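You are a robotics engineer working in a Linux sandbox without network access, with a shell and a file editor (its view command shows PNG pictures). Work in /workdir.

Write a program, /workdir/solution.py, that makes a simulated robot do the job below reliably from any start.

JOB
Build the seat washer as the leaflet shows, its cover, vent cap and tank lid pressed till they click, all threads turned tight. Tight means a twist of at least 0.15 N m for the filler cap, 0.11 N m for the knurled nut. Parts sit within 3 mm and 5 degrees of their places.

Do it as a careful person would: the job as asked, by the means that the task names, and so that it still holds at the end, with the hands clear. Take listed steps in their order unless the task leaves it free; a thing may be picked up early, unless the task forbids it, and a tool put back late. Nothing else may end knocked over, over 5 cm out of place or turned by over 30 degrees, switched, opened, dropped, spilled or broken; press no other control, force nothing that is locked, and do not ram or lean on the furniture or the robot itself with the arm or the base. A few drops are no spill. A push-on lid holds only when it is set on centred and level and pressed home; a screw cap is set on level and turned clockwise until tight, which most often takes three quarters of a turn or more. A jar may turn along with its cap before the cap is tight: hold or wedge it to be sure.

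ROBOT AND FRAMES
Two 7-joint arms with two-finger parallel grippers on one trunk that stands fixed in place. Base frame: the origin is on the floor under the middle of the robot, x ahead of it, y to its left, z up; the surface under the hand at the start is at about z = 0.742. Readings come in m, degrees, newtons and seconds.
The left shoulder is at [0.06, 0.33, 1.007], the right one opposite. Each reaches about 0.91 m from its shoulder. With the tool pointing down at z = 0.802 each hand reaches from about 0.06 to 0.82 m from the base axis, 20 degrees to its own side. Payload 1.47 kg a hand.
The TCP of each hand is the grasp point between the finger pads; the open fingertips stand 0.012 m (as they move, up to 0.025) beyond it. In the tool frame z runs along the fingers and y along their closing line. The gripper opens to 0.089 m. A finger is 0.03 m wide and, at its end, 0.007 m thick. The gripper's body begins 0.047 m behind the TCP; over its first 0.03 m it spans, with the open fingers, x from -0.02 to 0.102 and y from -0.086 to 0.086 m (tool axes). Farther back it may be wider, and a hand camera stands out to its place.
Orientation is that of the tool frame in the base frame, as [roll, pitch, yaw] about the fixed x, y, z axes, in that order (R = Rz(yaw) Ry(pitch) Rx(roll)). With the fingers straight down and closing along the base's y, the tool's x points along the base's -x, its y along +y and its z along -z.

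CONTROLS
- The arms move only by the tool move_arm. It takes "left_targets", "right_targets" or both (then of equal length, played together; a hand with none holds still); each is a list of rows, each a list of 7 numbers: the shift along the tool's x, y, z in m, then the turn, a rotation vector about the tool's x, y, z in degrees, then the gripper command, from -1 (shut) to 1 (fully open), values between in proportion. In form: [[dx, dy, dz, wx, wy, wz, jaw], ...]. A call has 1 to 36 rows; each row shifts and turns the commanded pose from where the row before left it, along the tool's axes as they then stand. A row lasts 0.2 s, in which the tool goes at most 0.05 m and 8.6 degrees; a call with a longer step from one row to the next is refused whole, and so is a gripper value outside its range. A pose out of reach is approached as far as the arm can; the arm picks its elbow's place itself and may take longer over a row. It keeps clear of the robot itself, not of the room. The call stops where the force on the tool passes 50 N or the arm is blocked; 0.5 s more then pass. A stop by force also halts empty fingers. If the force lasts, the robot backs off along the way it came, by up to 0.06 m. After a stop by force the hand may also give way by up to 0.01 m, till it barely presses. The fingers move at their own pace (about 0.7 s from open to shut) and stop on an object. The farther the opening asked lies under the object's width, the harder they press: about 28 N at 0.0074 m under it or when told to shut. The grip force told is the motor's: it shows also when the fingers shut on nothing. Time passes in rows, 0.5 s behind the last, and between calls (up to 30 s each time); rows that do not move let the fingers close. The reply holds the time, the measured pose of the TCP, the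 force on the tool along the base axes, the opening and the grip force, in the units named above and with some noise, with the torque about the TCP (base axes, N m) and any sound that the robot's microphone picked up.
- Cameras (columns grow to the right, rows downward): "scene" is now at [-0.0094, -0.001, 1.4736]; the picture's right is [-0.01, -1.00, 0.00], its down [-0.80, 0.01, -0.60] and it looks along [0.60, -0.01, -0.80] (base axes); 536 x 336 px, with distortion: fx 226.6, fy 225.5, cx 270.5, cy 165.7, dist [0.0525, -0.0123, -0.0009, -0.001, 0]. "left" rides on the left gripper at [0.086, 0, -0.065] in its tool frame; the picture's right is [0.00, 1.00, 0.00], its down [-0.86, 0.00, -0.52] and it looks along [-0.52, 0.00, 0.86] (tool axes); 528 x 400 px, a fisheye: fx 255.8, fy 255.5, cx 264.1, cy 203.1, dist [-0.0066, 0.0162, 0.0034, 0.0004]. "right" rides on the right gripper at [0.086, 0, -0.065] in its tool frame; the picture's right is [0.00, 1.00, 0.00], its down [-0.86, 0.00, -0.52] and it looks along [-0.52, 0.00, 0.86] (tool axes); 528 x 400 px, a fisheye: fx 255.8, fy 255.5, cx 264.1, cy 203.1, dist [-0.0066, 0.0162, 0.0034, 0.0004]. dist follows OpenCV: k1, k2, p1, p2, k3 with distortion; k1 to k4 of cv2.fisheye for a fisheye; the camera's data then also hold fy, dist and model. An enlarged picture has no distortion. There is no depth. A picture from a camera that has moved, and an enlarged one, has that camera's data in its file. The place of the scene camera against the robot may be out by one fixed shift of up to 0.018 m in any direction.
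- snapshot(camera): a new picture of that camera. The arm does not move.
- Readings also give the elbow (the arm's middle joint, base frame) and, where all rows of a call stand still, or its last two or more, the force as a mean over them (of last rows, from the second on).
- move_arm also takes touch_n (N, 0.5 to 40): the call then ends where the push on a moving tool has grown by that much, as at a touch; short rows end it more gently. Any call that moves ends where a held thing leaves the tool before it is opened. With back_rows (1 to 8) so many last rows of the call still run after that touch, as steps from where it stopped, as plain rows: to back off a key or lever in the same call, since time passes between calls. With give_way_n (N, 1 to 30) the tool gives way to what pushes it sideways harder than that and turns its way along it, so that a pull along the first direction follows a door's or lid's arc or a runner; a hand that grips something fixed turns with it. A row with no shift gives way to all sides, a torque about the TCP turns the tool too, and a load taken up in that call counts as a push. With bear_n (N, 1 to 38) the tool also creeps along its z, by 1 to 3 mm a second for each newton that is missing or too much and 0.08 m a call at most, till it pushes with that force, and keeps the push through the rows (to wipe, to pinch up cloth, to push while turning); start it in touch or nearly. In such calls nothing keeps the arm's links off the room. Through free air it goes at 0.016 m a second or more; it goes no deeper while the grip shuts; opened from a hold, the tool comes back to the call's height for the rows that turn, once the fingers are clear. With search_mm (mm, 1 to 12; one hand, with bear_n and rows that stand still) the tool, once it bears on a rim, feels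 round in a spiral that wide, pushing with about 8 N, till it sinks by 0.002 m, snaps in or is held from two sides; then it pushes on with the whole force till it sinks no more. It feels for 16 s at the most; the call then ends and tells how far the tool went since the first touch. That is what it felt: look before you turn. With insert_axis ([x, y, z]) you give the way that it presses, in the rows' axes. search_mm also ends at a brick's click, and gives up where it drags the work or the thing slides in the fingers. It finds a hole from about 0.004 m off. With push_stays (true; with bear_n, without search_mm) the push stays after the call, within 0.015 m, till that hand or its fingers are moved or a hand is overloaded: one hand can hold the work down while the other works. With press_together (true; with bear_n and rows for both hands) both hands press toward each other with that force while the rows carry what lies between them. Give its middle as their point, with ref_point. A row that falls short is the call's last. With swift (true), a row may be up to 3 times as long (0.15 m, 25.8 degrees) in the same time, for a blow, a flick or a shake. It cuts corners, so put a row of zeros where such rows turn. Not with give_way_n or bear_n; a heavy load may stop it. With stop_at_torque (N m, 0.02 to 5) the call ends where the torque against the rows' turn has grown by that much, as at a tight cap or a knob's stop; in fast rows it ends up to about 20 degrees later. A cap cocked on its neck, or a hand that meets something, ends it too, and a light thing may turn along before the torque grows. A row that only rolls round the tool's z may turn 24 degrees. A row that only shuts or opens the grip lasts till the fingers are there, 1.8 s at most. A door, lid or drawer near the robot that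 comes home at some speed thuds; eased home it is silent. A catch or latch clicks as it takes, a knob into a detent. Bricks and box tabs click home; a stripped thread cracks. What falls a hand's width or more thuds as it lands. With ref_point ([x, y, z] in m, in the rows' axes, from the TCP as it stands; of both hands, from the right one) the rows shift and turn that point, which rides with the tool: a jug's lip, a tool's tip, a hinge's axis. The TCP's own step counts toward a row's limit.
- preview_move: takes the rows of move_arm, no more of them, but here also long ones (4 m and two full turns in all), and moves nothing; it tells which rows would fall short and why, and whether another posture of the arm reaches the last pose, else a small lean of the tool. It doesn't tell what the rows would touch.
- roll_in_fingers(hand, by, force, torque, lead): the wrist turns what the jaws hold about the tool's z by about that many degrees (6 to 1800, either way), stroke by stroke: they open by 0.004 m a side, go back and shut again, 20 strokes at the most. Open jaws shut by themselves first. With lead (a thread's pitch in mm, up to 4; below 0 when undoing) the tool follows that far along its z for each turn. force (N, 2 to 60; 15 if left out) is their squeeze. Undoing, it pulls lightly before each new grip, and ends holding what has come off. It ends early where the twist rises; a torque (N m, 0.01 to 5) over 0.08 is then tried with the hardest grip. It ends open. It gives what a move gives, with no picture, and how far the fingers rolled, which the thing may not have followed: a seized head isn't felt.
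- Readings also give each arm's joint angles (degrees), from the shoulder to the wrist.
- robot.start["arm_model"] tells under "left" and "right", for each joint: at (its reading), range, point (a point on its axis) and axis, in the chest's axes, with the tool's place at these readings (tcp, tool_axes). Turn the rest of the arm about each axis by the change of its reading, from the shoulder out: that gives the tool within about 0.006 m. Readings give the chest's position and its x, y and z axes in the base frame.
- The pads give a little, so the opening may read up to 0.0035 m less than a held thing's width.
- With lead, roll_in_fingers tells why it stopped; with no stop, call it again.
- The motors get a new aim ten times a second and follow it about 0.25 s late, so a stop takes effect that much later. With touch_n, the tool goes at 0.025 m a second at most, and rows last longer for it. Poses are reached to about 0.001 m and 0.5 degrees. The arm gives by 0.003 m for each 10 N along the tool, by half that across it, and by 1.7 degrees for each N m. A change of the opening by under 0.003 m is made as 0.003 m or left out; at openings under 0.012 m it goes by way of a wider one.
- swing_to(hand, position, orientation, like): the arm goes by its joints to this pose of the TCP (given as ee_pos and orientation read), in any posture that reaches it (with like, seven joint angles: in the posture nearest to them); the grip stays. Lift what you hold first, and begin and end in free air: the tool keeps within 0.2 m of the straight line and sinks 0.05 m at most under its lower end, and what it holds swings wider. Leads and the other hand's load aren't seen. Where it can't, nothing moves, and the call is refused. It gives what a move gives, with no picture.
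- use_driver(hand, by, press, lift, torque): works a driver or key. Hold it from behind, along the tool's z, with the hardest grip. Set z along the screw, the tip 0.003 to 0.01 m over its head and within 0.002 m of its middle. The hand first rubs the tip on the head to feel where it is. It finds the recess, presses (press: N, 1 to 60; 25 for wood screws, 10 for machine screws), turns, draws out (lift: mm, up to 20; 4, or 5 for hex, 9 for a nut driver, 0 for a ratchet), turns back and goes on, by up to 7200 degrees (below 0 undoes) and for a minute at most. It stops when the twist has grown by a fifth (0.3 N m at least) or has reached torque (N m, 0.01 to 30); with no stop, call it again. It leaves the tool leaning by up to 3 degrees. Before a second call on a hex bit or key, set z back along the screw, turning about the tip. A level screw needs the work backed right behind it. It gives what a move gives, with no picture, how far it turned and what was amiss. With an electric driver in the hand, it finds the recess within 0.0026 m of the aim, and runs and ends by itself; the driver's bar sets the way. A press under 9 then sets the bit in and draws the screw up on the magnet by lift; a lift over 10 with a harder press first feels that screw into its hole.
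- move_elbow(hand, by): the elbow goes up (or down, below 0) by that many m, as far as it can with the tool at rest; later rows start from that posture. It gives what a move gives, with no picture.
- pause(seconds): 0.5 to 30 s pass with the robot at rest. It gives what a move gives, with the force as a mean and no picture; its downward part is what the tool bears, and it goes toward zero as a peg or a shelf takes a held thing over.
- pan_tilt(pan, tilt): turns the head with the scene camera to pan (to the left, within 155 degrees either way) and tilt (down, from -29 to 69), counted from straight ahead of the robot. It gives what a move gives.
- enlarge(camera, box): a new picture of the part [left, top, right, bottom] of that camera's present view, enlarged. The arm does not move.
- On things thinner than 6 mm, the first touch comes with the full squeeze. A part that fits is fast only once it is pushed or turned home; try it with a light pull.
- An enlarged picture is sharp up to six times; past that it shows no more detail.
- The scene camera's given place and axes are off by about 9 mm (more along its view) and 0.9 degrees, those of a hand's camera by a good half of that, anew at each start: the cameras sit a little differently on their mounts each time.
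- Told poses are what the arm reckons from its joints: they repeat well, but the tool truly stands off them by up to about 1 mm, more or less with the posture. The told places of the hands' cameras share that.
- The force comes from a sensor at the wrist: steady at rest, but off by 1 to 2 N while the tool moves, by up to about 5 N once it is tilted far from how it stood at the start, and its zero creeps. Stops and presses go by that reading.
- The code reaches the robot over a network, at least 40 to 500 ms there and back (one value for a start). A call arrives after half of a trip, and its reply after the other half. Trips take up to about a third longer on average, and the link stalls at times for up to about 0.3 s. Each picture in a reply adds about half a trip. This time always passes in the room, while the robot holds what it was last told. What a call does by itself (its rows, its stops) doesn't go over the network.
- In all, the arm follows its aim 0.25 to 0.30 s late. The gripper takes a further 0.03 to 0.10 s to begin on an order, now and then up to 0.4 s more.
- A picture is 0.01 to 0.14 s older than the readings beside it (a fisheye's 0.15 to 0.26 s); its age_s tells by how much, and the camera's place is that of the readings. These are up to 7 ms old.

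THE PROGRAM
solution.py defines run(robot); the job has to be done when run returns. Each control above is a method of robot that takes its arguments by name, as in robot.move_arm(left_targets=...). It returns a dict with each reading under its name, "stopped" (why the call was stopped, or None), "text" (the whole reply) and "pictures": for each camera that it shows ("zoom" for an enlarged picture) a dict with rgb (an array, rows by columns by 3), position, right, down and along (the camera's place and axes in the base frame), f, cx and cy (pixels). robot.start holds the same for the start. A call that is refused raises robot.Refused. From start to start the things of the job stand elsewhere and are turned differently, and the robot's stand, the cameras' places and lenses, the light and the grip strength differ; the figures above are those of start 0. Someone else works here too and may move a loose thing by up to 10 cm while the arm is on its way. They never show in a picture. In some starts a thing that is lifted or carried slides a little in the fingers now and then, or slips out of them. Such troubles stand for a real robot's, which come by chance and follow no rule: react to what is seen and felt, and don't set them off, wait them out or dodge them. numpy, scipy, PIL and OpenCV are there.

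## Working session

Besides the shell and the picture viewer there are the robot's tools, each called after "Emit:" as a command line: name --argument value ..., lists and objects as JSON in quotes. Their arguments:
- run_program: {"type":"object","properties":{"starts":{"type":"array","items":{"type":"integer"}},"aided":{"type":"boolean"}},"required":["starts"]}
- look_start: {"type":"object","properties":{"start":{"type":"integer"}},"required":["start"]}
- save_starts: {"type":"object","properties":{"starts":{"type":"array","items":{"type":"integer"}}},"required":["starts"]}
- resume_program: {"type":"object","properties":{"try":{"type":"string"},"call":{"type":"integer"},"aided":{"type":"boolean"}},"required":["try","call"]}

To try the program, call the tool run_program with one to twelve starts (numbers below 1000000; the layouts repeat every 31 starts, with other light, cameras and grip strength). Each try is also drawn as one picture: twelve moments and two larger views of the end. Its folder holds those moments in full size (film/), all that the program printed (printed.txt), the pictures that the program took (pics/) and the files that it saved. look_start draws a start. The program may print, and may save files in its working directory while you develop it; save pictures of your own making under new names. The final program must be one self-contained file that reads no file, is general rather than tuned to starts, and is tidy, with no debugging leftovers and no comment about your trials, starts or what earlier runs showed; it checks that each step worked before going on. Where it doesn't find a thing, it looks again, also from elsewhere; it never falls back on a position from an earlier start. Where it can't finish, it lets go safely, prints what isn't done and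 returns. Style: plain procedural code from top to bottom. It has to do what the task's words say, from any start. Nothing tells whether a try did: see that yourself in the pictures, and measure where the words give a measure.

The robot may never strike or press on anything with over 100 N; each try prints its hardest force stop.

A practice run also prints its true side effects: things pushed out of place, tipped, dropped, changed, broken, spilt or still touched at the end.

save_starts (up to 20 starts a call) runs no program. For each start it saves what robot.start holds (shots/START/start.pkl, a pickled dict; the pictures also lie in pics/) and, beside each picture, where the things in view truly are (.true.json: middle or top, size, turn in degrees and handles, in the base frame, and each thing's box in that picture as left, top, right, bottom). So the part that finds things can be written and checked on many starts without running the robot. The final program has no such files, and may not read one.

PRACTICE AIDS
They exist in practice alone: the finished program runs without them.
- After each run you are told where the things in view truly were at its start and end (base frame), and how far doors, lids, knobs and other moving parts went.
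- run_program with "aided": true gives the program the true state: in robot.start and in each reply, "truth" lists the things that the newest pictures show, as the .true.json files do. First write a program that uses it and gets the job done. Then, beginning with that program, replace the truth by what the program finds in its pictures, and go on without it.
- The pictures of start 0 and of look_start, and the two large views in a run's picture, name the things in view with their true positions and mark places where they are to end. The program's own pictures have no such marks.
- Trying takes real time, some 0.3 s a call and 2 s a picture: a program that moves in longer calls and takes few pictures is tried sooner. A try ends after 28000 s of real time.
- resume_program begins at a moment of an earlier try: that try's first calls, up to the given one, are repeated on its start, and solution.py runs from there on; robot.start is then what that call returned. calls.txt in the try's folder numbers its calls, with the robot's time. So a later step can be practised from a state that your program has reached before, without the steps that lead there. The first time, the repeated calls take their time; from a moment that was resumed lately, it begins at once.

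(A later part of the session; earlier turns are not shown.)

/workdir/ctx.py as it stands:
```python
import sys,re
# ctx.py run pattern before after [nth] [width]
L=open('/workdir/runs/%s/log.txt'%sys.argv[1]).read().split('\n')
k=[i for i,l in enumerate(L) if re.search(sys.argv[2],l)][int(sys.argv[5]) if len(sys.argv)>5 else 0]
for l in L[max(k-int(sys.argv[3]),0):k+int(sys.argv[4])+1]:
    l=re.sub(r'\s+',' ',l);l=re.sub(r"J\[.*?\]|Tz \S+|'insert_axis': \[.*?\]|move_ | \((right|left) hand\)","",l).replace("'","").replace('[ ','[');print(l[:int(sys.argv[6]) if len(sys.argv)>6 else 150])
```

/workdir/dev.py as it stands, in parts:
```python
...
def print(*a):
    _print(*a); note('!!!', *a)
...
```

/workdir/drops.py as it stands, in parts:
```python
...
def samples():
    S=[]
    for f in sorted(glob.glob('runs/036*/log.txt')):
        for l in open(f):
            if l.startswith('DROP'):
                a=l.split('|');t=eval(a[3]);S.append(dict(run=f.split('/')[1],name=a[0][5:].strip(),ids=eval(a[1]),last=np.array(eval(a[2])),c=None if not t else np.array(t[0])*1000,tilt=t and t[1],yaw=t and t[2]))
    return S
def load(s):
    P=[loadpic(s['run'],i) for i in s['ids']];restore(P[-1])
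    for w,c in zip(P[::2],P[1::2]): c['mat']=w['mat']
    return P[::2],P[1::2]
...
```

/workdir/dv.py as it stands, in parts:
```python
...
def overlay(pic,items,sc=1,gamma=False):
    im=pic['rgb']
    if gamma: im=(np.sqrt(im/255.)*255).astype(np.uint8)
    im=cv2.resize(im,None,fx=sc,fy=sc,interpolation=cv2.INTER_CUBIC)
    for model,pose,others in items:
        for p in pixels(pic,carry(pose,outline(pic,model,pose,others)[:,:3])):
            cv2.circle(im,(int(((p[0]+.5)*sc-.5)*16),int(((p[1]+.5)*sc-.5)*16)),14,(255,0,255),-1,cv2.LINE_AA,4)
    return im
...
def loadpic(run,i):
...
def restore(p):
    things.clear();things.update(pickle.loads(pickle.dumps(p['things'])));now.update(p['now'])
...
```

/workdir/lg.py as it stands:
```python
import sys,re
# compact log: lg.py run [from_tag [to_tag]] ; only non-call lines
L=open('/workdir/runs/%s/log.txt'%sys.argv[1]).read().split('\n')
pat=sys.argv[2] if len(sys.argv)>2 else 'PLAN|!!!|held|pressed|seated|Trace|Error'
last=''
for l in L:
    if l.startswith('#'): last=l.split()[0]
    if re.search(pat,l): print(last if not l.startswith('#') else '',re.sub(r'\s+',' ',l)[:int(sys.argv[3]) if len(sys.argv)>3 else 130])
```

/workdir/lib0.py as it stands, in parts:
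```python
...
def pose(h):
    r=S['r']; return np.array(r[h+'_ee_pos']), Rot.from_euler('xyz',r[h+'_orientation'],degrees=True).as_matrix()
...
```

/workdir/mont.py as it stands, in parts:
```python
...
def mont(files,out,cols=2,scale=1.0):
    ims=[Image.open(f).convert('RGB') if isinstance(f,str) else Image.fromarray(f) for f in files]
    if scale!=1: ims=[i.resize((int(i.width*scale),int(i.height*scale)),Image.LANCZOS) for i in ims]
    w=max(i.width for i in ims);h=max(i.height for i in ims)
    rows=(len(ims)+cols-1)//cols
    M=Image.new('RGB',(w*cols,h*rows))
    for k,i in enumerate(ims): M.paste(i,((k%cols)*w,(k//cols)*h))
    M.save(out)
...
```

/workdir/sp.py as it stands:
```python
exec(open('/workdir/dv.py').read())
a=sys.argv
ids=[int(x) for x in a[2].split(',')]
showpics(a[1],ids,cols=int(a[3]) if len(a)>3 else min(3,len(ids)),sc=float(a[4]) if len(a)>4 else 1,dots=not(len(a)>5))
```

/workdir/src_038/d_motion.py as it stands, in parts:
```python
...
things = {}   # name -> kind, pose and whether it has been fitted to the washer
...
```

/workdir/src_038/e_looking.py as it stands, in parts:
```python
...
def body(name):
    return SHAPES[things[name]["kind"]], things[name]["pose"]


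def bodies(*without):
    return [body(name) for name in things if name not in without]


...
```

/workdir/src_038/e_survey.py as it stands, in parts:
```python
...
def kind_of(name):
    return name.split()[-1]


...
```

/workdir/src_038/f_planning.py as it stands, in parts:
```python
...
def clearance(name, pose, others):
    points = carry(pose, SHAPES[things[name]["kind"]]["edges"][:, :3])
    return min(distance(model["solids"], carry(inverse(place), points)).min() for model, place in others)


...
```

```bash
cd /workdir
python3 ctx.py 038_start70 "checkpoint waste" 0 150 0 170 | grep -v "swing\|picture" | cut -c1-170 | head -100
```

```text
=== checkpoint waste call 424
#425 846s R 5 [608.6, -41.2, 999.9] F [-0.2, -0.6, 0.0]  g 49.9 0.0 
PLAN waste final 18 right pinch 9 back 0 tilt 0 from [711. -400. 742.] roll 55 to [615. -230. 775.] roll 52
#427 851s R 3 [710.0, -399.7, 991.5] F [0.0, -0.7, -0.2]  g 22.8 0.1 
#429 853s R 5 [710.4, -399.6, 881.3] F [-0.2, -0.9, -0.3]  g 22.8 0.0 
#430 854s R 5 {touch_n: 5} [710.9, -399.8, 871.7] F [-0.2, -0.9, 0.1]  g 22.8 0.0 
 sight waste 0.92 d[0.36 -0.31 0.54] r[-0.07 0.04 -0.14] [710.95 -399.9 742.54] tilt 0.1 yaw 79.1
 true-minus-mine waste [0. -0.2 -0.5] true [0.711, -0.4, 0.79] tilt 0 yaw 79.0
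#432 857s R 11 {touch_n: 5} [711.2, -399.6, 839.0] F [-0.3, -0.7, -0.2]  g 22.8 0.1  
#433 859s R 5 [711.2, -399.5, 839.0] F [-0.6, -0.2, -0.4]  g 8.7 28.4 
#434 861s R 5 [710.9, -399.7, 869.0] F [-0.2, -0.9, -1.1]  g 8.7 28.4 
#435 863s R 10 [615.0, -230.0, 1001.2] F [-0.3, -0.7, -0.8]  g 8.7 27.9  
#436 866s R 24 {touch_n: 5} [615.6, -229.6, 951.9] F [-0.1, -0.6, -0.2]  g 0.0 22.0  stopped in row 11: the held thing left the tool 
!!! waste: it slipped out of the fingers
#437 867s R 3 [615.6, -229.6, 951.8] F [-0.3, -0.7, 0.1]  g 9.9 0.0 
#438 869s R 5 [615.9, -229.3, 1012.2] F [-0.3, -0.5, -0.2]  g 9.9 0.0 
SEEK waste
#440 873s R 3 [566.6, -230.3, 1016.6] F [-0.2, -0.6, -0.1]  g 88.3 0.0 
#443 875s R 3 [467.0, -140.2, 1016.3] F [-0.3, -0.8, 0.2]  g 88.3 0.1 
#446 879s R 3 [657.6, -320.3, 1016.8] F [-0.3, -0.8, 0.0]  g 88.3 0.0 
 search stand 1 0.15 [652.64 -321.4 742. ] tilt 0.0 yaw 0.5
 search nozzle 1 0.67 [647.39 -336.24 742. ] tilt 0.0 yaw 24.0
#449 883s R 3 [524.2, -299.2, 1016.5] F [-0.1, -0.9, 0.0]  g 88.3 0.0 
#452 886s R 3 [423.9, -209.5, 1016.7] F [-0.2, -0.9, 0.1]  g 88.3 0.1 
#455 889s R 3 [614.5, -389.5, 1017.1] F [-0.2, -0.8, -0.1]  g 88.3 0.1 
 fallen waste [573. -299. 809.] 0.63 [596.65 -329.24 775.18] tilt 53.4 yaw -87.0
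#458 922s R 3 [578.5, -342.0, 1016.5] F [-0.2, -0.7, 0.1]  g 88.3 0.1 
#461 924s R 3 [478.2, -252.0, 1016.5] F [-0.2, -0.7, 0.0]  g 88.3 0.1 
#464 927s R 3 [668.0, -432.4, 1016.8] F [-0.2, -0.7, -0.2]  g 88.3 0.1 
 fallen waste [626. -342. 834.] 0.71 [596.69 -329.06 775.66] tilt 54.0 yaw -87.4
 sought waste [596.69 -329.06 771.99] tilt 54.0 yaw -87.4
 true-minus-mine waste [-0.2 -0.5 3.8] true [0.577, -0.296, 0.804] tilt 125 yaw -88.0
PLAN waste final 25 right pinch 9 back 30 tilt 12 from [597. -329. 772.] roll -88 to [615. -230. 775.] roll -78
#467 962s R 3 [546.0, -243.0, 991.9] F [0.0, -0.4, 0.3]  g 23.2 0.0 
#469 964s R 4 [546.2, -243.2, 907.1] F [-0.1, -0.4, 0.2]  g 23.2 0.1 
#470 965s R 5 {touch_n: 5} [546.3, -243.2, 897.1] F [0.1, -0.3, 0.4]  g 23.2 0.0 
 sight waste 0.62 d[-0.03 -0.31 2.19] r[-0.39 -0.17 0.23] [596.65 -329.37 774.18] tilt 54.4 yaw -87.4
 askew waste 0 [596.65 -329.37 774.18] tilt 54.4 yaw -87.4
 true-minus-mine waste [0. -0.3 1.9] true [0.577, -0.296, 0.804] tilt 125 yaw -88.0
#472 969s R 18 {touch_n: 5} [547.9, -246.2, 854.0] F [-0.1, -0.1, 0.6]  g 23.2 0.1  stopped in row 13: TOUCH 
!!! waste: the fingers met something
#473 971s R 6 [548.2, -246.0, 992.4] F [-0.2, -0.4, 0.3]  g 23.2 0.0 
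PLAN waste final 25 right pinch 9 back 30 tilt 12 from [597. -329. 774.] roll 92 to [615. -230. 775.] roll -89
#475 977s R 3 [546.2, -243.3, 992.2] F [0.0, -0.5, 0.2]  g 23.2 0.2 
 search waste 1 0.17 [708.75 -213.69 742. ] tilt 0.0 yaw 70.1
 search stand 1 0.00 
#477 981s R 4 [545.8, -243.1, 909.2] F [0.0, -0.5, 0.3]  g 23.2 0.0 
#478 982s R 5 {touch_n: 5} [545.8, -243.1, 898.8] F [-0.1, -0.4, 0.2]  g 23.2 0.1 
 sight waste 0 d[0. 0. 0.] r[-0. 0. -0.] [596.65 -329.37 774.18] tilt 54.4 yaw -87.4
 askew waste 0 [596.65 -329.37 774.18] tilt 54.4 yaw -87.4
!!! waste: it isnt where it was
#480 985s R 5 [545.8, -243.6, 991.8] F [-0.2, -0.4, 0.3]  g 23.2 0.1 
SEEK waste
#482 988s R 3 [528.7, -295.7, 1016.6] F [0.0, -0.8, 0.1]  g 88.8 0.1 
#485 991s R 3 [428.7, -205.6, 1017.0] F [-0.3, -0.6, -0.1]  g 88.8 0.0 
#488 994s R 3 [618.8, -386.1, 1016.8] F [-0.3, -0.6, 0.1]  g 88.8 0.0 
#491 997s R 3 [526.2, -292.8, 1016.8] F [-0.2, -0.6, 0.2]  g 88.8 0.1 
#494 1000s R 3 [426.2, -202.6, 1016.8] F [-0.2, -0.7, 0.1]  g 88.8 0.1 
#497 1004s R 3 [616.2, -382.8, 1016.8] F [0.0, -0.6, -0.1]  g 88.8 0.0 
 fallen waste [575. -293. 807.] 0.64 [596.52 -329.54 775.97] tilt 54.5 yaw -87.4
#500 1038s R 3 [512.4, -404.8, 1016.3] F [-0.1, -0.4, 0.1]  g 88.8 0.1 
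#503 1040s R 3 [412.8, -314.4, 1016.7] F [0.0, -0.4, 0.1]  g 88.8 0.0 
#506 1043s R 3 [602.9, -494.3, 1016.7] F [-0.1, -0.4, 0.0]  g 88.8 0.2 
 fallen waste [561. -405. 802.] 0.44 [548. -415.56 843.94] tilt 176.3 yaw 99.6
#509 1076s R 3 [528.9, -295.7, 1016.8] F [0.1, -0.3, 0.1]  g 88.8 0.1 
#512 1079s R 3 [428.9, -205.7, 1016.6] F [0.1, -0.4, 0.1]  g 88.8 0.0 
#515 1082s R 3 [619.1, -385.7, 1016.5] F [0.0, -0.3, -0.1]  g 88.8 0.1 
 fallen waste [577. -296. 802.] 0.63 [596.72 -329.6 776.31] tilt 54.5 yaw -87.4
#518 1116s R 3 [605.3, -324.1, 1016.9] F [0.2, -0.1, 0.2]  g 88.8 0.0 
#521 1119s R 3 [505.3, -234.7, 1016.6] F [-0.1, 0.0, 0.1]  g 88.8 0.0 
#524 1124s R 3 [671.3, -414.2, 1017.2] F [0.5, -0.2, 0.0]  g 88.8 0.1 
 fallen waste [653. -324. 815.] 0.71 [596.66 -329.21 775.81] tilt 54.0 yaw -87.6
 sought waste [596.66 -329.21 771.94] tilt 54.0 yaw -87.6
 true-minus-mine waste [-0.5 -0.6 3.9] true [0.577, -0.296, 0.804] tilt 125 yaw -88.0
PLAN waste final 25 right pinch 9 back 30 tilt 12 from [597. -329. 772.] roll 91 to [615. -230. 775.] roll -89
#527 1158s R 3 [547.1, -242.2, 991.7] F [0.0, 0.3, 0.5]  g 22.3 0.1 
 search waste 1 0.17 [564.74 -327.22 742. ] tilt 0.0 yaw 100.0
 search stand 1 0.00 
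#529 1162s R 4 [547.4, -243.1, 906.9] F [0.0, 0.2, 1.0]  g 22.3 0.1 
#530 1163s R 5 {touch_n: 5} [547.1, -242.9, 896.5] F [0.1, 0.3, 0.8]  g 22.3 0.0 
 sight waste 0.6 d[-0.1 -2.79 0.35] r[0.3 0.09 0.02] [596.56 -332. 772.28] tilt 53.7 yaw -87.5
 askew waste 0 [596.56 -332. 772.28] tilt 53.7 yaw -87.5
 true-minus-mine waste [-0.4 2.3 3.3] true [0.577, -0.296, 0.804] tilt 125 yaw -88.0
#532 1167s R 18 {touch_n: 5} [548.9, -247.4, 855.4] F [-0.7, 0.8, 1.4]  g 22.3 0.1  stopped in row 12: TOUCH 
!!! waste: the fingers met something
#533 1168s R 6 [549.1, -248.1, 992.2] F [0.0, 0.1, 0.8]  g 22.3 0.0 
PLAN waste final 30 right pinch 9 back 30 tilt 12 from [597. -332. 772.] roll 93 to [615. -230. 775.] roll -63
#535 1171s R 3 [539.7, -236.4, 991.8] F [0.1, 0.3, 0.9]  g 22.3 0.2 
 search waste 1 0.25 [598.25 -316.06 742. ] tilt 0.0 yaw 128.3
```

View /workdir/runs/038_start70/film.png

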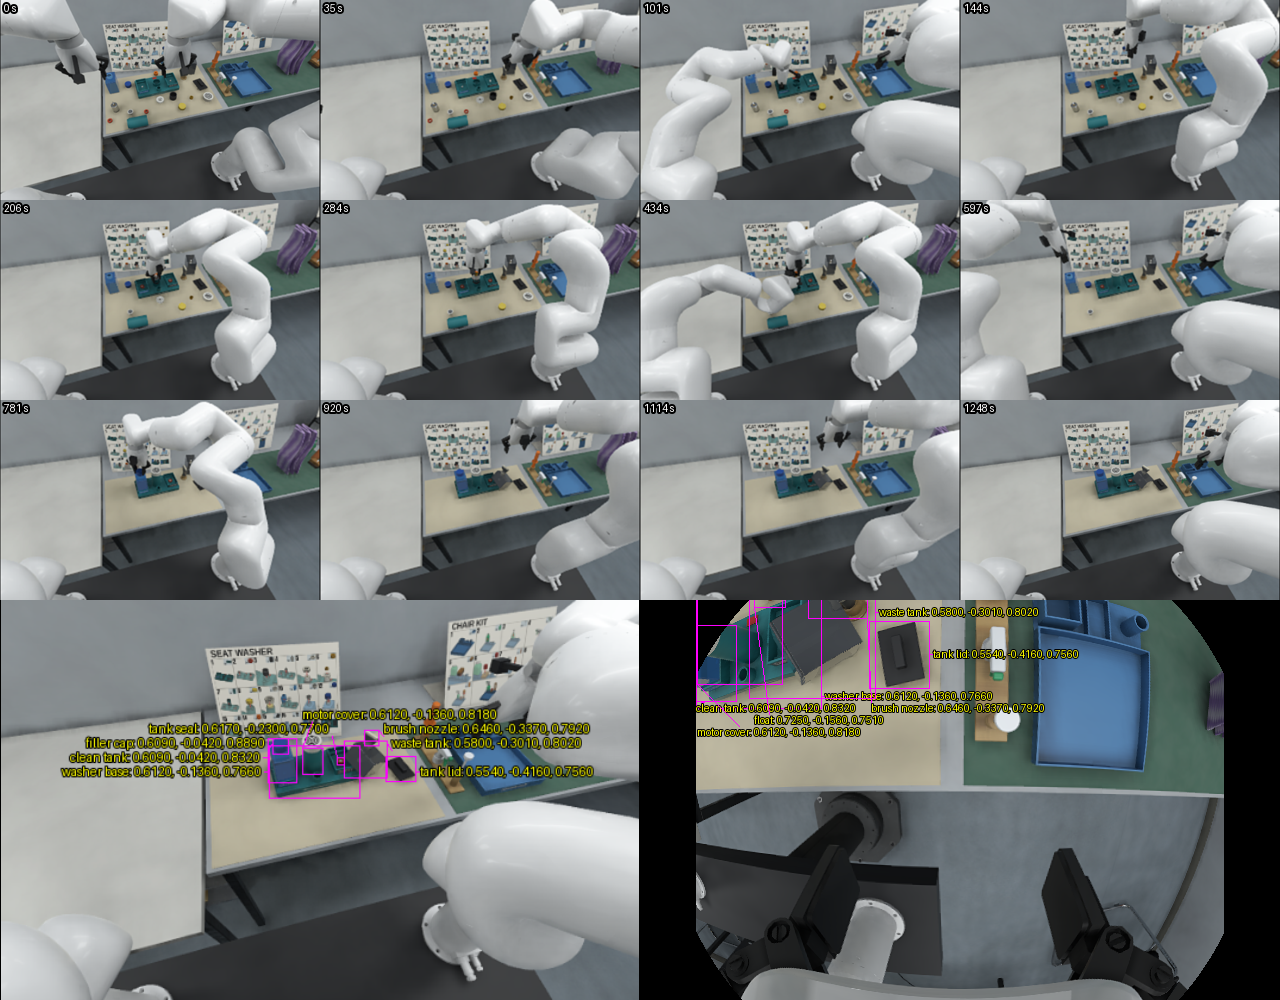

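```bash
cd /workdir; cat drops.py; cat t35.py; cat x3.py; python3 lg.py 038_start46 'SEEK|sought|fallen|!!!|true-minus-mine nozzle' 170 | tail -22
```

```text
exec(open('dv.py').read())
def samples():
    S=[]
    for f in sorted(glob.glob('runs/036*/log.txt')):
        for l in open(f):
            if l.startswith('DROP'):
                a=l.split('|');t=eval(a[3]);S.append(dict(run=f.split('/')[1],name=a[0][5:].strip(),ids=eval(a[1]),last=np.array(eval(a[2])),c=None if not t else np.array(t[0])*1000,tilt=t and t[1],yaw=t and t[2]))
    return S
def load(s):
    P=[loadpic(s['run'],i) for i in s['ids']];restore(P[-1])
    for w,c in zip(P[::2],P[1::2]): c['mat']=w['mat']
    return P[::2],P[1::2]
SYM=('seal','nut','foam','float')
def judge(s,pose):
    k=kind_of(s['name'])
    if pose is None: return False,'none'
    d=np.linalg.norm(carry(pose,Z*SHAPES[k]['height']/2)-s['c']);e=abs(lean_of(pose)-s['tilt'])
    if k in SYM: e=min(e,abs(180-lean_of(pose)-s['tilt']))
    return d<5 and e<8,'d%.0f t%.0f/%d'%(d,lean_of(pose),s['tilt'])
exec(open('drops.py').read())
S=[s for s in samples() if s['c'] is not None and s['c'][2]>700]
for i in map(int,sys.argv[1:]):
    s=S[i];pose=pickle.load(open('/tmp/fallen%d.pkl'%i,'rb'));name=s['name'];k=kind_of(name)
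    restore(rawpic(s['run'],s['ids'][-1]));pose=rested(SHAPES[k],pose);things[name]['pose']=pose
    step=[x for x in STEPS if x.name==name][0]
    for d in STEPS[:STEPS.index(step)]:
        things.setdefault(d.name,dict(kind=kind_of(d.name)));things[d.name].update(pose=place_of(d),fitted=True)
    print(i,k,'axes z',pose[2,:3].round(2),'head',round(bearing(pose[:3,2])),sorted((round(clearance(name,pose,[body(n)])),n) for n in things if n!=name)[:3],len(free_places(name,bodies(name))))
    for pinch in PINCHES[k]:
        spins = np.arange(0, 360, 15) if pinch.closing is None else np.array([pinch.closing - 90, pinch.closing + 90])
        for tilt in (lean_of(pose),-lean_of(pose)):
            H=np.array([side_hold(pinch,sp,tilt,lean_of(pose),carry(pose,Z*pinch.high)[2]-lowest(SHAPES[k],pose)) for sp in spins]);P=pose@H;j=np.argmin(P[:,2,2])
            print('  ',pinch.width,'down %.2f'%P[j,2,2],'clos %.2f'%P[j,2,1],'fits %.1f'%room(raised(H,1200),pinch.width+LEEWAY,[(SHAPES[k],shift(z=1200))])[j],'room',[round(room(P,pinch.width+g,bodies(name))[j]) for g in(18,8)],'reach',[(round(spare_reach(h,P[j])),round(wrist_roll(h,P[j]))) for h in SIDE])

def true_pose_guess(name):
    t = true_of(things[name]["kind"], tool(DEV["hand"])[:3, 3])
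    return t
def run(robot):
    dev_begin(robot)
    things.clear()
    now.update(robot=robot, reply=robot.start, mount={}, told={}, asked=dict.fromkeys(SIDE, FULLY_OPEN), held=None, lost=None, fast=None, heard="")
    rng = np.random.default_rng(int(abs(robot.start["left_ee_pos"][0] * 1e4 + robot.start["right_ee_pos"][1] * 1e6)))
    for hand in SIDE: calibrate(hand)
    survey()
    checkpoint("survey", first=0)
    names = [s.name for s in STEPS if s.name in things and s.name != "second seal"]
    rng.shuffle(names)
    done = 0
    for name in names:
        if done >= 9: break
        try:
            clear_hands(); now["lost"] = None
            step = [s for s in STEPS if s.name == name][0]
            start = things[name]["pose"]
            plan = plan_move(name, start, start if not lying(start) else shift(*middle_of(name)[:2], FLOOR), 20, bodies(name))
            if plan.cost > 45: continue
            pick(plan); hand = plan.hand
            a = tool(hand); go(hand, leaned(hand, raised(a, 30)), step=15, within=99)
            top = leaned(hand, raised(a, rng.uniform(125, 145)))
            target = things["base"]["pose"][:3, 3] + things["base"]["pose"][:3, 0] * rng.choice([-94, 0, 94])
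            end = leaned(hand, shift(*(target - a[:3, 3])[:2]) @ top)
            poses = [aim(hand)]
            for goal in (top, end): poses += way(hand, poses[-1], goal, 45, 8.4)
            k = int(rng.integers(3, max(len(poses) - 1, 4))) if rng.random() < 0.5 else int(rng.integers(3, 5))
            rows = []
            for i, (p, q) in enumerate(zip(poses, poses[1:])):
                if i >= k: now["asked"][hand] = plan.pinch.width + 10
                rows.append(row(hand, inverse(p) @ q))
            now["asked"][hand] = plan.pinch.width + 10
            call("move_arm", **{hand + "_targets": rows[:k + 3] + [row(hand)] * 3}); now["told"][hand] = None
            now["held"] = None; last = tool(hand)[:3, 3]
            call("pause", seconds=2)
            withdraw(hand); done += 1
            hand = "left" if last[1] > 0 else "right"
            def over(x, y):
                pose = pointing(0, 14)
                pose[:3, 3] = (np.clip(x, 440, 740), y, FLOOR + 358) - pose[:3, :3] @ CAMERA_MOUNT[:3, 3]
                take_turn(hand); swing(hand, leaned(hand, pose))
                if now["asked"][hand] < 80: grip(hand, FULLY_OPEN)
            ids = []; t = None; noise = rng.normal(0, 3, 3)
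            for offset in ROUND_ABOUT:
                over(*last[:2] + offset)
                w = wide(hand)
                t = true_of(things[name]["kind"], last)
                c = np.array(t["centre"]) * 1000 if t else last * (1, 1, 0) + Z * 755
                z = look(hand, c + noise, min(1.8 * span(body(name)[0]) + 70, 220) if t else 220)
                ids += [w["id"], z["id"]]
            note("DROP", name, "|", ids, "|", last.round().tolist(), "|", t and (t["centre"], t["tilt"], t["yaw"]), "| from", start[:3, 3].round().tolist(), "k", k, len(poses))
            if t:
                half = body(name)[0]["height"] / 2
                things[name]["pose"] = shift(*c) @ turn(Z * t["yaw"]) @ turn(Y * t["tilt"]) @ shift(z=-half)
                if c[2] < 700: del things[name]
            else: things[name]["pose"] = shift(*last[:2], FLOOR)
        except (Trouble, robot.Refused) as e:
            note("!!!", name, e)
        except Exception:
            note(traceback.format_exc())
    clear_hands()
#557 SEEK nozzle
#575  fallen nozzle [ 694. -144. 770.] 0.74 [ 740.13 -122.2 752.17] tilt 81.2 yaw -69.9
#575  sought nozzle [ 740.13 -122.2 752.14] tilt 81.2 yaw -69.9
#575  true-minus-mine nozzle [-0.5 -0.4 -0.9] true [0.701, -0.142, 0.758] tilt 81 yaw -68.0
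#575 !!! nozzle: no hand can get at it
#575 SEEK nozzle
#593  fallen nozzle [ 694. -144. 770.] 0.72 [ 740.06 -122.3 752.9 ] tilt 81.7 yaw -69.5
#593  sought nozzle [ 740.06 -122.3 752.55] tilt 81.7 yaw -69.5
#593  true-minus-mine nozzle [-0.3 -0.4 -0.9] true [0.701, -0.142, 0.758] tilt 81 yaw -68.0
#593 !!! nozzle: no hand can get at it
#593 SEEK nozzle
#611  fallen nozzle [ 694. -144. 770.] 0.71 [ 740.12 -122.28 752.94] tilt 81.2 yaw -69.9
#611  sought nozzle [ 740.12 -122.28 752.1 ] tilt 81.2 yaw -69.9
#611  true-minus-mine nozzle [-0.5 -0.3 -0.8] true [0.701, -0.142, 0.758] tilt 81 yaw -68.0
#611 !!! nozzle: no hand can get at it
#611 SEEK nozzle
#629  fallen nozzle [ 694. -144. 770.] 0.77 [ 740.01 -122.17 751.88] tilt 81.0 yaw -70.0
#629  sought nozzle [ 740.01 -122.17 751.88] tilt 81.0 yaw -70.0
#629  true-minus-mine nozzle [-0.4 -0.4 -0.7] true [0.701, -0.142, 0.758] tilt 81 yaw -68.0
#629 !!! nozzle: no hand can get at it
#629 !!! Giving up: the nozzle can't be fitted.
#630 !!! Not done: nozzle, the last check
```

```bash
cd /workdir; cat > t49.py <<'EOF'
exec(open('drops.py').read())
S=[s for s in samples() if s['c'] is not None and s['c'][2]>700]
ims=[]
for i in map(int,sys.argv[1:]):
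    s=S[i];pose=pickle.load(open('/tmp/fallen%d.pkl'%i,'rb'));name=s['name'];k=kind_of(name)
    p=loadpic(s['run'],s['ids'][1]);restore(p);things[name]['pose']=pose
    im=np.ascontiguousarray(overlay(p,[(*body(name),bodies(name))],1,True)[::-1,::-1])
    cv2.putText(im,'%d %s'%(i,k),(5,30),0,1,(255,255,0),2);ims.append(im)
    print(i,k,'z axes',pose[2,:3].round(2),sorted((round(clearance(name,pose,[body(n)])),n) for n in things if n!=name)[:2])
mont(ims,'v.png',4,0.7)
EOF
python3 t49.py 1 2 5 15 25 26 32 33 42 44 56 62 63 66 35 55
```

```text
1 clean z axes [-0.95  0.08 -0.31] [(2, 'base'), (32, 'cover')]
2 waste z axes [ 0.97 -0.21 -0.14] [(-3, 'base'), (20, 'clean')]
5 nut z axes [ 1.   -0.   -0.01] [(3, 'base'), (23, 'cap')]
15 nozzle z axes [-0.61  0.75  0.26] [(1, 'impeller'), (2, 'base')]
25 float z axes [-1.  0. -0.] [(-2, 'base'), (4, 'first seal')]
26 impeller z axes [-0.03  0.07  1.  ] [(-4, 'base'), (73, 'first seal')]
32 lid z axes [-0.65  0.33  0.68] [(0, 'foam'), (4, 'base')]
33 clean z axes [ 0.01  1.   -0.06] [(50, 'base'), (94, 'cap')]
42 nozzle z axes [-0.76  0.61  0.22] [(0, 'base'), (24, 'stand')]
44 impeller z axes [-0.75 -0.06 -0.66] [(1, 'base'), (85, 'float')]
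56 waste z axes [-0.  0.  1.] [(0, 'base'), (96, 'boot')]
62 cap z axes [-0.72  0.16 -0.68] [(1, 'base'), (39, 'motor')]
63 lid z axes [-0.12  0.41  0.9 ] [(2, 'base'), (30, 'vent')]
66 nut z axes [-0.96 -0.03  0.29] [(-1, 'base'), (30, 'motor')]
35 clean z axes [1.   0.01 0.01] [(117, 'boot'), (174, 'nut')]
55 float z axes [-1.   -0.    0.05] [(7, 'stand'), (12, 'waste')]
```

View /workdir/v.png

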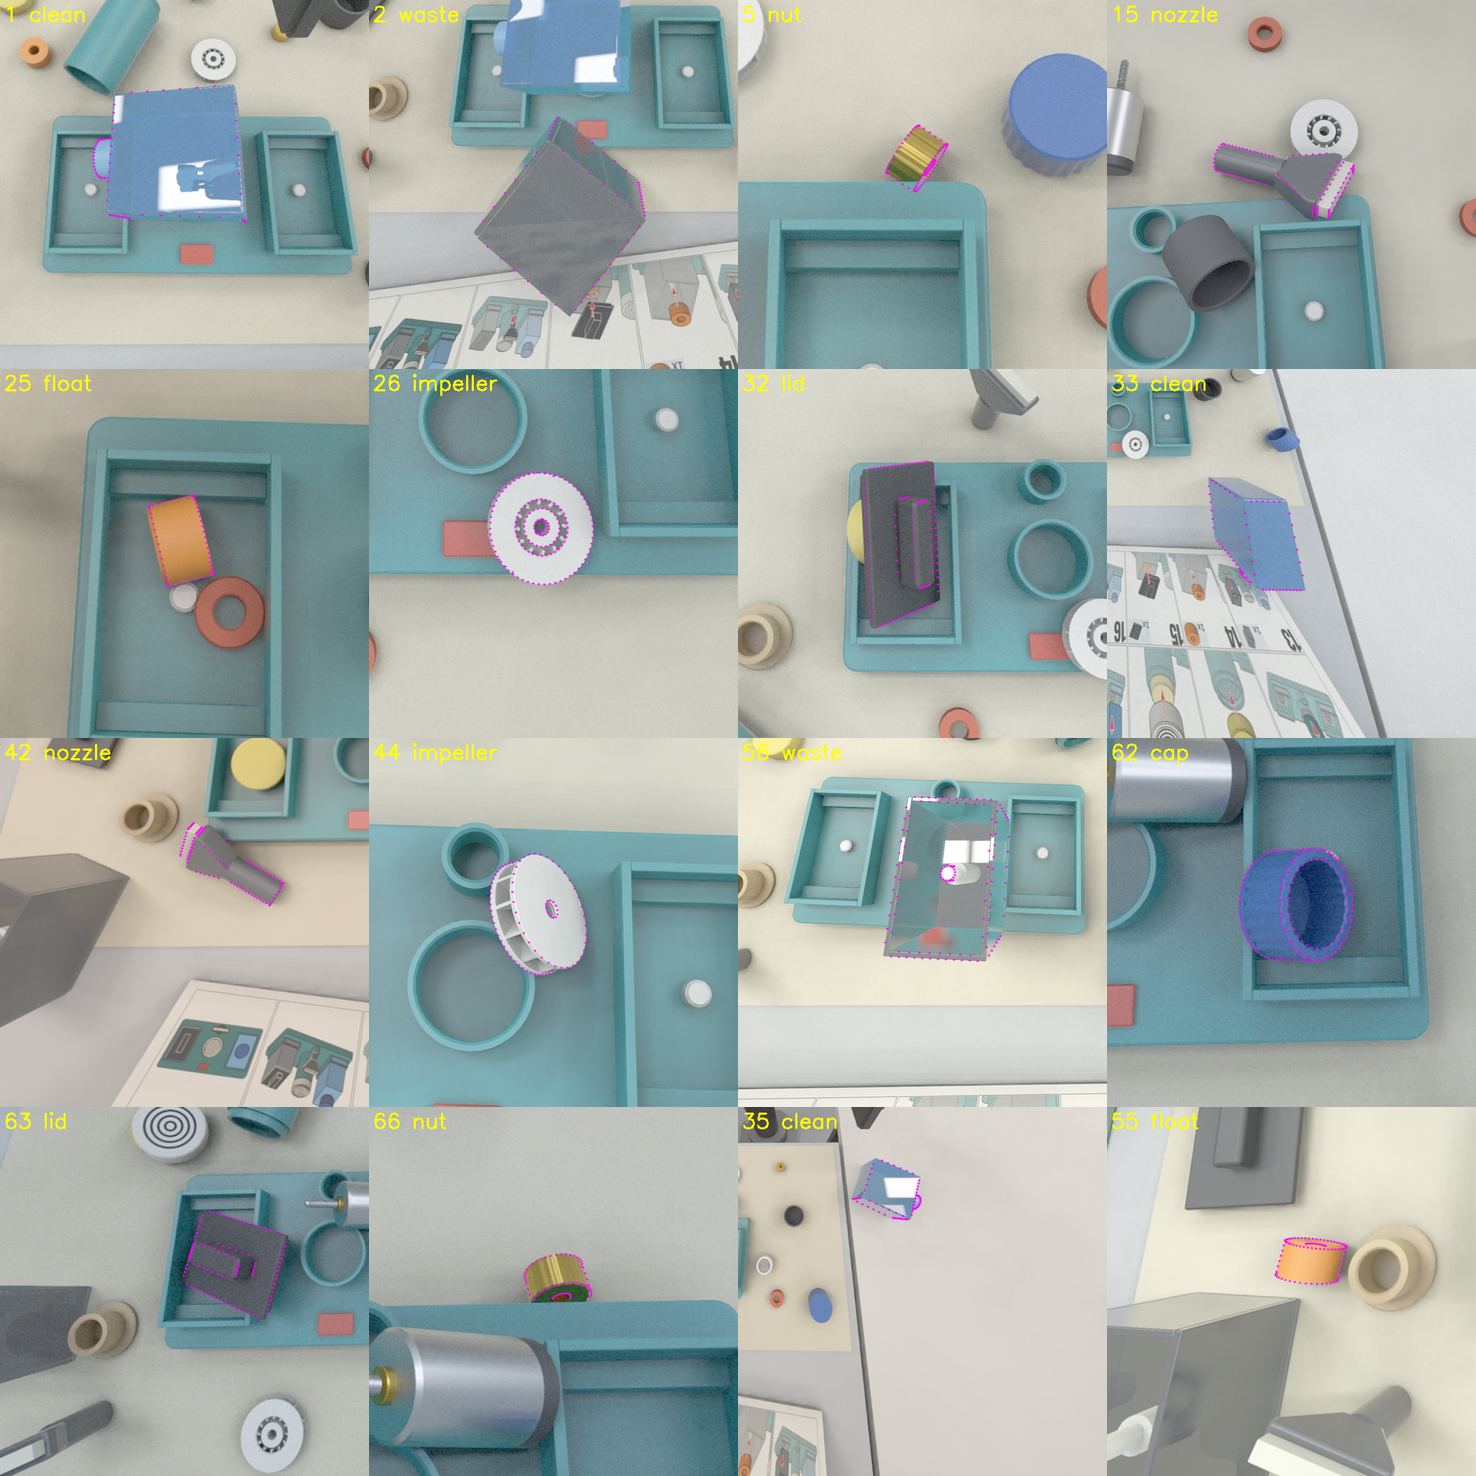

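```bash
cd /workdir; cat > t50.py <<'EOF'
exec(open('drops.py').read())
import collections
D=collections.defaultdict(list)
for s in samples():
    k=kind_of(s['name'])
    if s['c'] is None: D[k].append('?');continue
    D[k].append('OFF' if s['c'][2]<700 else 't%d/z%d'%(s['tilt'],s['c'][2]-742))
for k in D: print(k,' '.join(D[k]))
EOF
python3 t50.py; grep -h -B2 "slipped out" runs/03[4578]*/log.txt | grep -E "thud|z?[0-9]{3}\.[0-9]\].*left the tool" | grep -v "R 5\|L 5\|R 4\|R 3\|L 3" | cut -c1-150
```

```text
impeller t0/z6 t0/z6 t4/z32 t0/z6 t131/z46 t0/z6 t90/z24
clean t107/z76 t92/z46 t90/z27 t90/z46 t90/z77 t89/z46
waste t99/z44 t95/z36 t0/z48 t0/z96 t90/z29
cap t0/z12 t180/z10 t180/z12 t90/z21 t0/z12 t132/z47 t90/z21
float t90/z14 t90/z14 t90/z38 t0/z9 t90/z14 t0/z9 t90/z14 t0/z9 t180/z9
nut t90/z10 t0/z6 t180/z6 t0/z6 t180/z6 t107/z12 t0/z6
foam t0/z9 t0/z9 t138/z45 t19/z39 t0/z9
seal t0/z4 t0/z4 t180/z28 t0/z52 t180/z4 t0/z4
lid t0/z14 t0/z14 t47/z63 t0/z14 t0/z14 t0/z14 t26/z57 t4/z14
boot t65/z50 t0/z18 t0/z18 t91/z21 t0/z18
strainer t72/z14 t72/z14 t180/z11 t180/z11 t72/z14
motor t90/z18 t0/z40 t90/z18 t90/z18 t61/z58 t0/z40 t83/z22
nozzle t75/z21 t0/z44 t78/z19 t0/z44 t0/z44
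cover t110/z73 OFF t90/z29 t90/z29
vent ? ? ? ?
#75 152s move_ L 11  [678.0, 74.9, 849.3] F [0.3, -0.1, -0.1] Tz -0.01 g 30.4 0.0 J[26, 47, -5, 68, 4, 65, 3] stopped in row 11 (left hand): the held 
#475 1039s move_ R 11  [681.7, -306.5, 938.8] F [0.5, -0.5, 0.6] Tz 0.01 g 7.5 0.0 J[1, 32, 2, 78, -2, 70, 2] stopped in row 5 (right hand): the held 
#133 276s move_ R 20  [519.6, 71.8, 925.5] F [-0.5, 0.2, -0.5] Tz 0.0 g 31.2 0.0 J[40, 29, 2, 84, -1, 67, -87] stopped in row 4 (right hand): the held
#156 347s move_ L 11  [599.1, 146.4, 911.7] F [-0.1, 0.2, 0.3] Tz -0.01 g 8.4 0.0 J[16, 22, 3, 98, -1, 60, 8] stopped in row 5 (left hand): the held t
#357 744s move_ R 12  [592.4, -76.2, 933.3] F [-1.4, -0.3, -0.4] Tz 0.0 g 33.9 0.0 J[21, 19, 6, 100, -5, 54, 18] stopped in row 8 (right hand): the he
#590 1223s move_ R 12  [603.4, -204.4, 938.7] F [-1.3, -0.9, -1.5] Tz 0.0 g 8.4 0.1 J[10, 18, 4, 99, -2, 63, 9] stopped in row 7 (right hand): the hel
#520 1160s move_ R 16  [734.8, -189.3, 998.0] F [0.1, 0.2, 0.2] Tz -0.01 g 51.2 0.0 J[11, 48, 2, 42, -2, 86, -69] stopped in row 5 (right hand): the h
#90 182s move_ L 7 {'touch_n': 5} [677.4, 73.7, 859.4] F [0.5, -0.1, 0.1] Tz 0.0 g 31.2 0.0  stopped in row 3 (left hand): the held thing left the too
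#521 1039s move_ R 12  [698.1, -149.9, 999.7] F [0.7, -0.1, -1.1] Tz 0.03 g 45.9 0.1 J[14, 26, 2, 82, 3, 56, -12] stopped in row 4 (right hand): the h
#436 866s move_ R 24 {'touch_n': 5} [615.6, -229.6, 951.9] F [-0.1, -0.6, -0.2] Tz -0.01 g 0.0 22.0 J[4, 19, 8, 95, -3, 66, -50] stopped in row 11 (ri
#378 751s move_ L 12  [582.0, 19.4, 955.7] F [-0.3, -0.1, -0.6] Tz 0.01 g 34.0 0.0 J[27, 35, 5, 69, -2, 83, 5] stopped in row 11 (left hand): the held
#452 946s move_ L 19  [422.0, 162.1, 954.8] F [-0.2, -0.3, -0.8] Tz -0.01 g 33.3 0.0 J[-78, -23, 101, 111, 6, 86, -40] stopped in row 17 (left hand): 
#491 1027s move_ R 11  [653.6, -98.4, 952.2] F [-0.1, 0.0, -0.6] Tz 0.0 g 23.2 0.1 J[21, 34, 1, 72, 0, 74, -58] stopped in row 8 (right hand): the hel
```

```bash
cd /workdir; for d in runs/037* runs/038*; do echo -n "${d:5} "; grep "^PLAN cover" $d/log.txt | awk '{printf "%s %s %s t%s | ", $3,$4,$5,($8=="back"?$11:$9)}'; echo; done; grep -h "^PLAN.*RELAY" runs/03[78]*/log.txt | awk '{print $2}' | sort | uniq -c; python3 sp.py 038_start70 450,453,456,459,462,465,471,531 4 0.7
```

```text
037_start11 final 18 left t60 | final 20 left t60 | final 17 left t60 | 
037_start12 final 19 right t45 | 
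037_start15 final 17 left t45 | 
037_start31 final 7 right t0 | 
037_start32 final 19 right t60 | 
037_start33 RELAY 24 right t105 | final 18 right t60 | 
037_start34 final 18 right t45 | 
037_start35 final 17 right t45 | 
037_start37 final 19 left t60 | 
037_start38 final 26 left t75 | 
037_start40 final 22 right t75 | final 18 left t45 | final 22 right t75 | 
037_start6 final 19 left t60 | final 29 right t60 | final 19 left t60 | final 29 right t60 | final 19 left t60 | final 29 right t60 | final 19 left t60 | 
038_start41 final 7 right t0 | 
038_start42 final 18 left t60 | 
038_start43 final 19 right t45 | 
038_start44 final 24 right t60 | 
038_start45 final 18 left t45 | 
038_start46 final 17 left t45 | 
038_start65 final 18 right t45 | 
038_start67 final 29 right t75 | 
038_start70 final 20 right t60 | 
038_start93 final 7 right t0 | 
038_start94 final 19 right t60 | 
038_start97 final 17 right t45 | 
      1 cap
      4 clean
      1 cover
     13 first
      3 nozzle
      1 nut
      5 second
```

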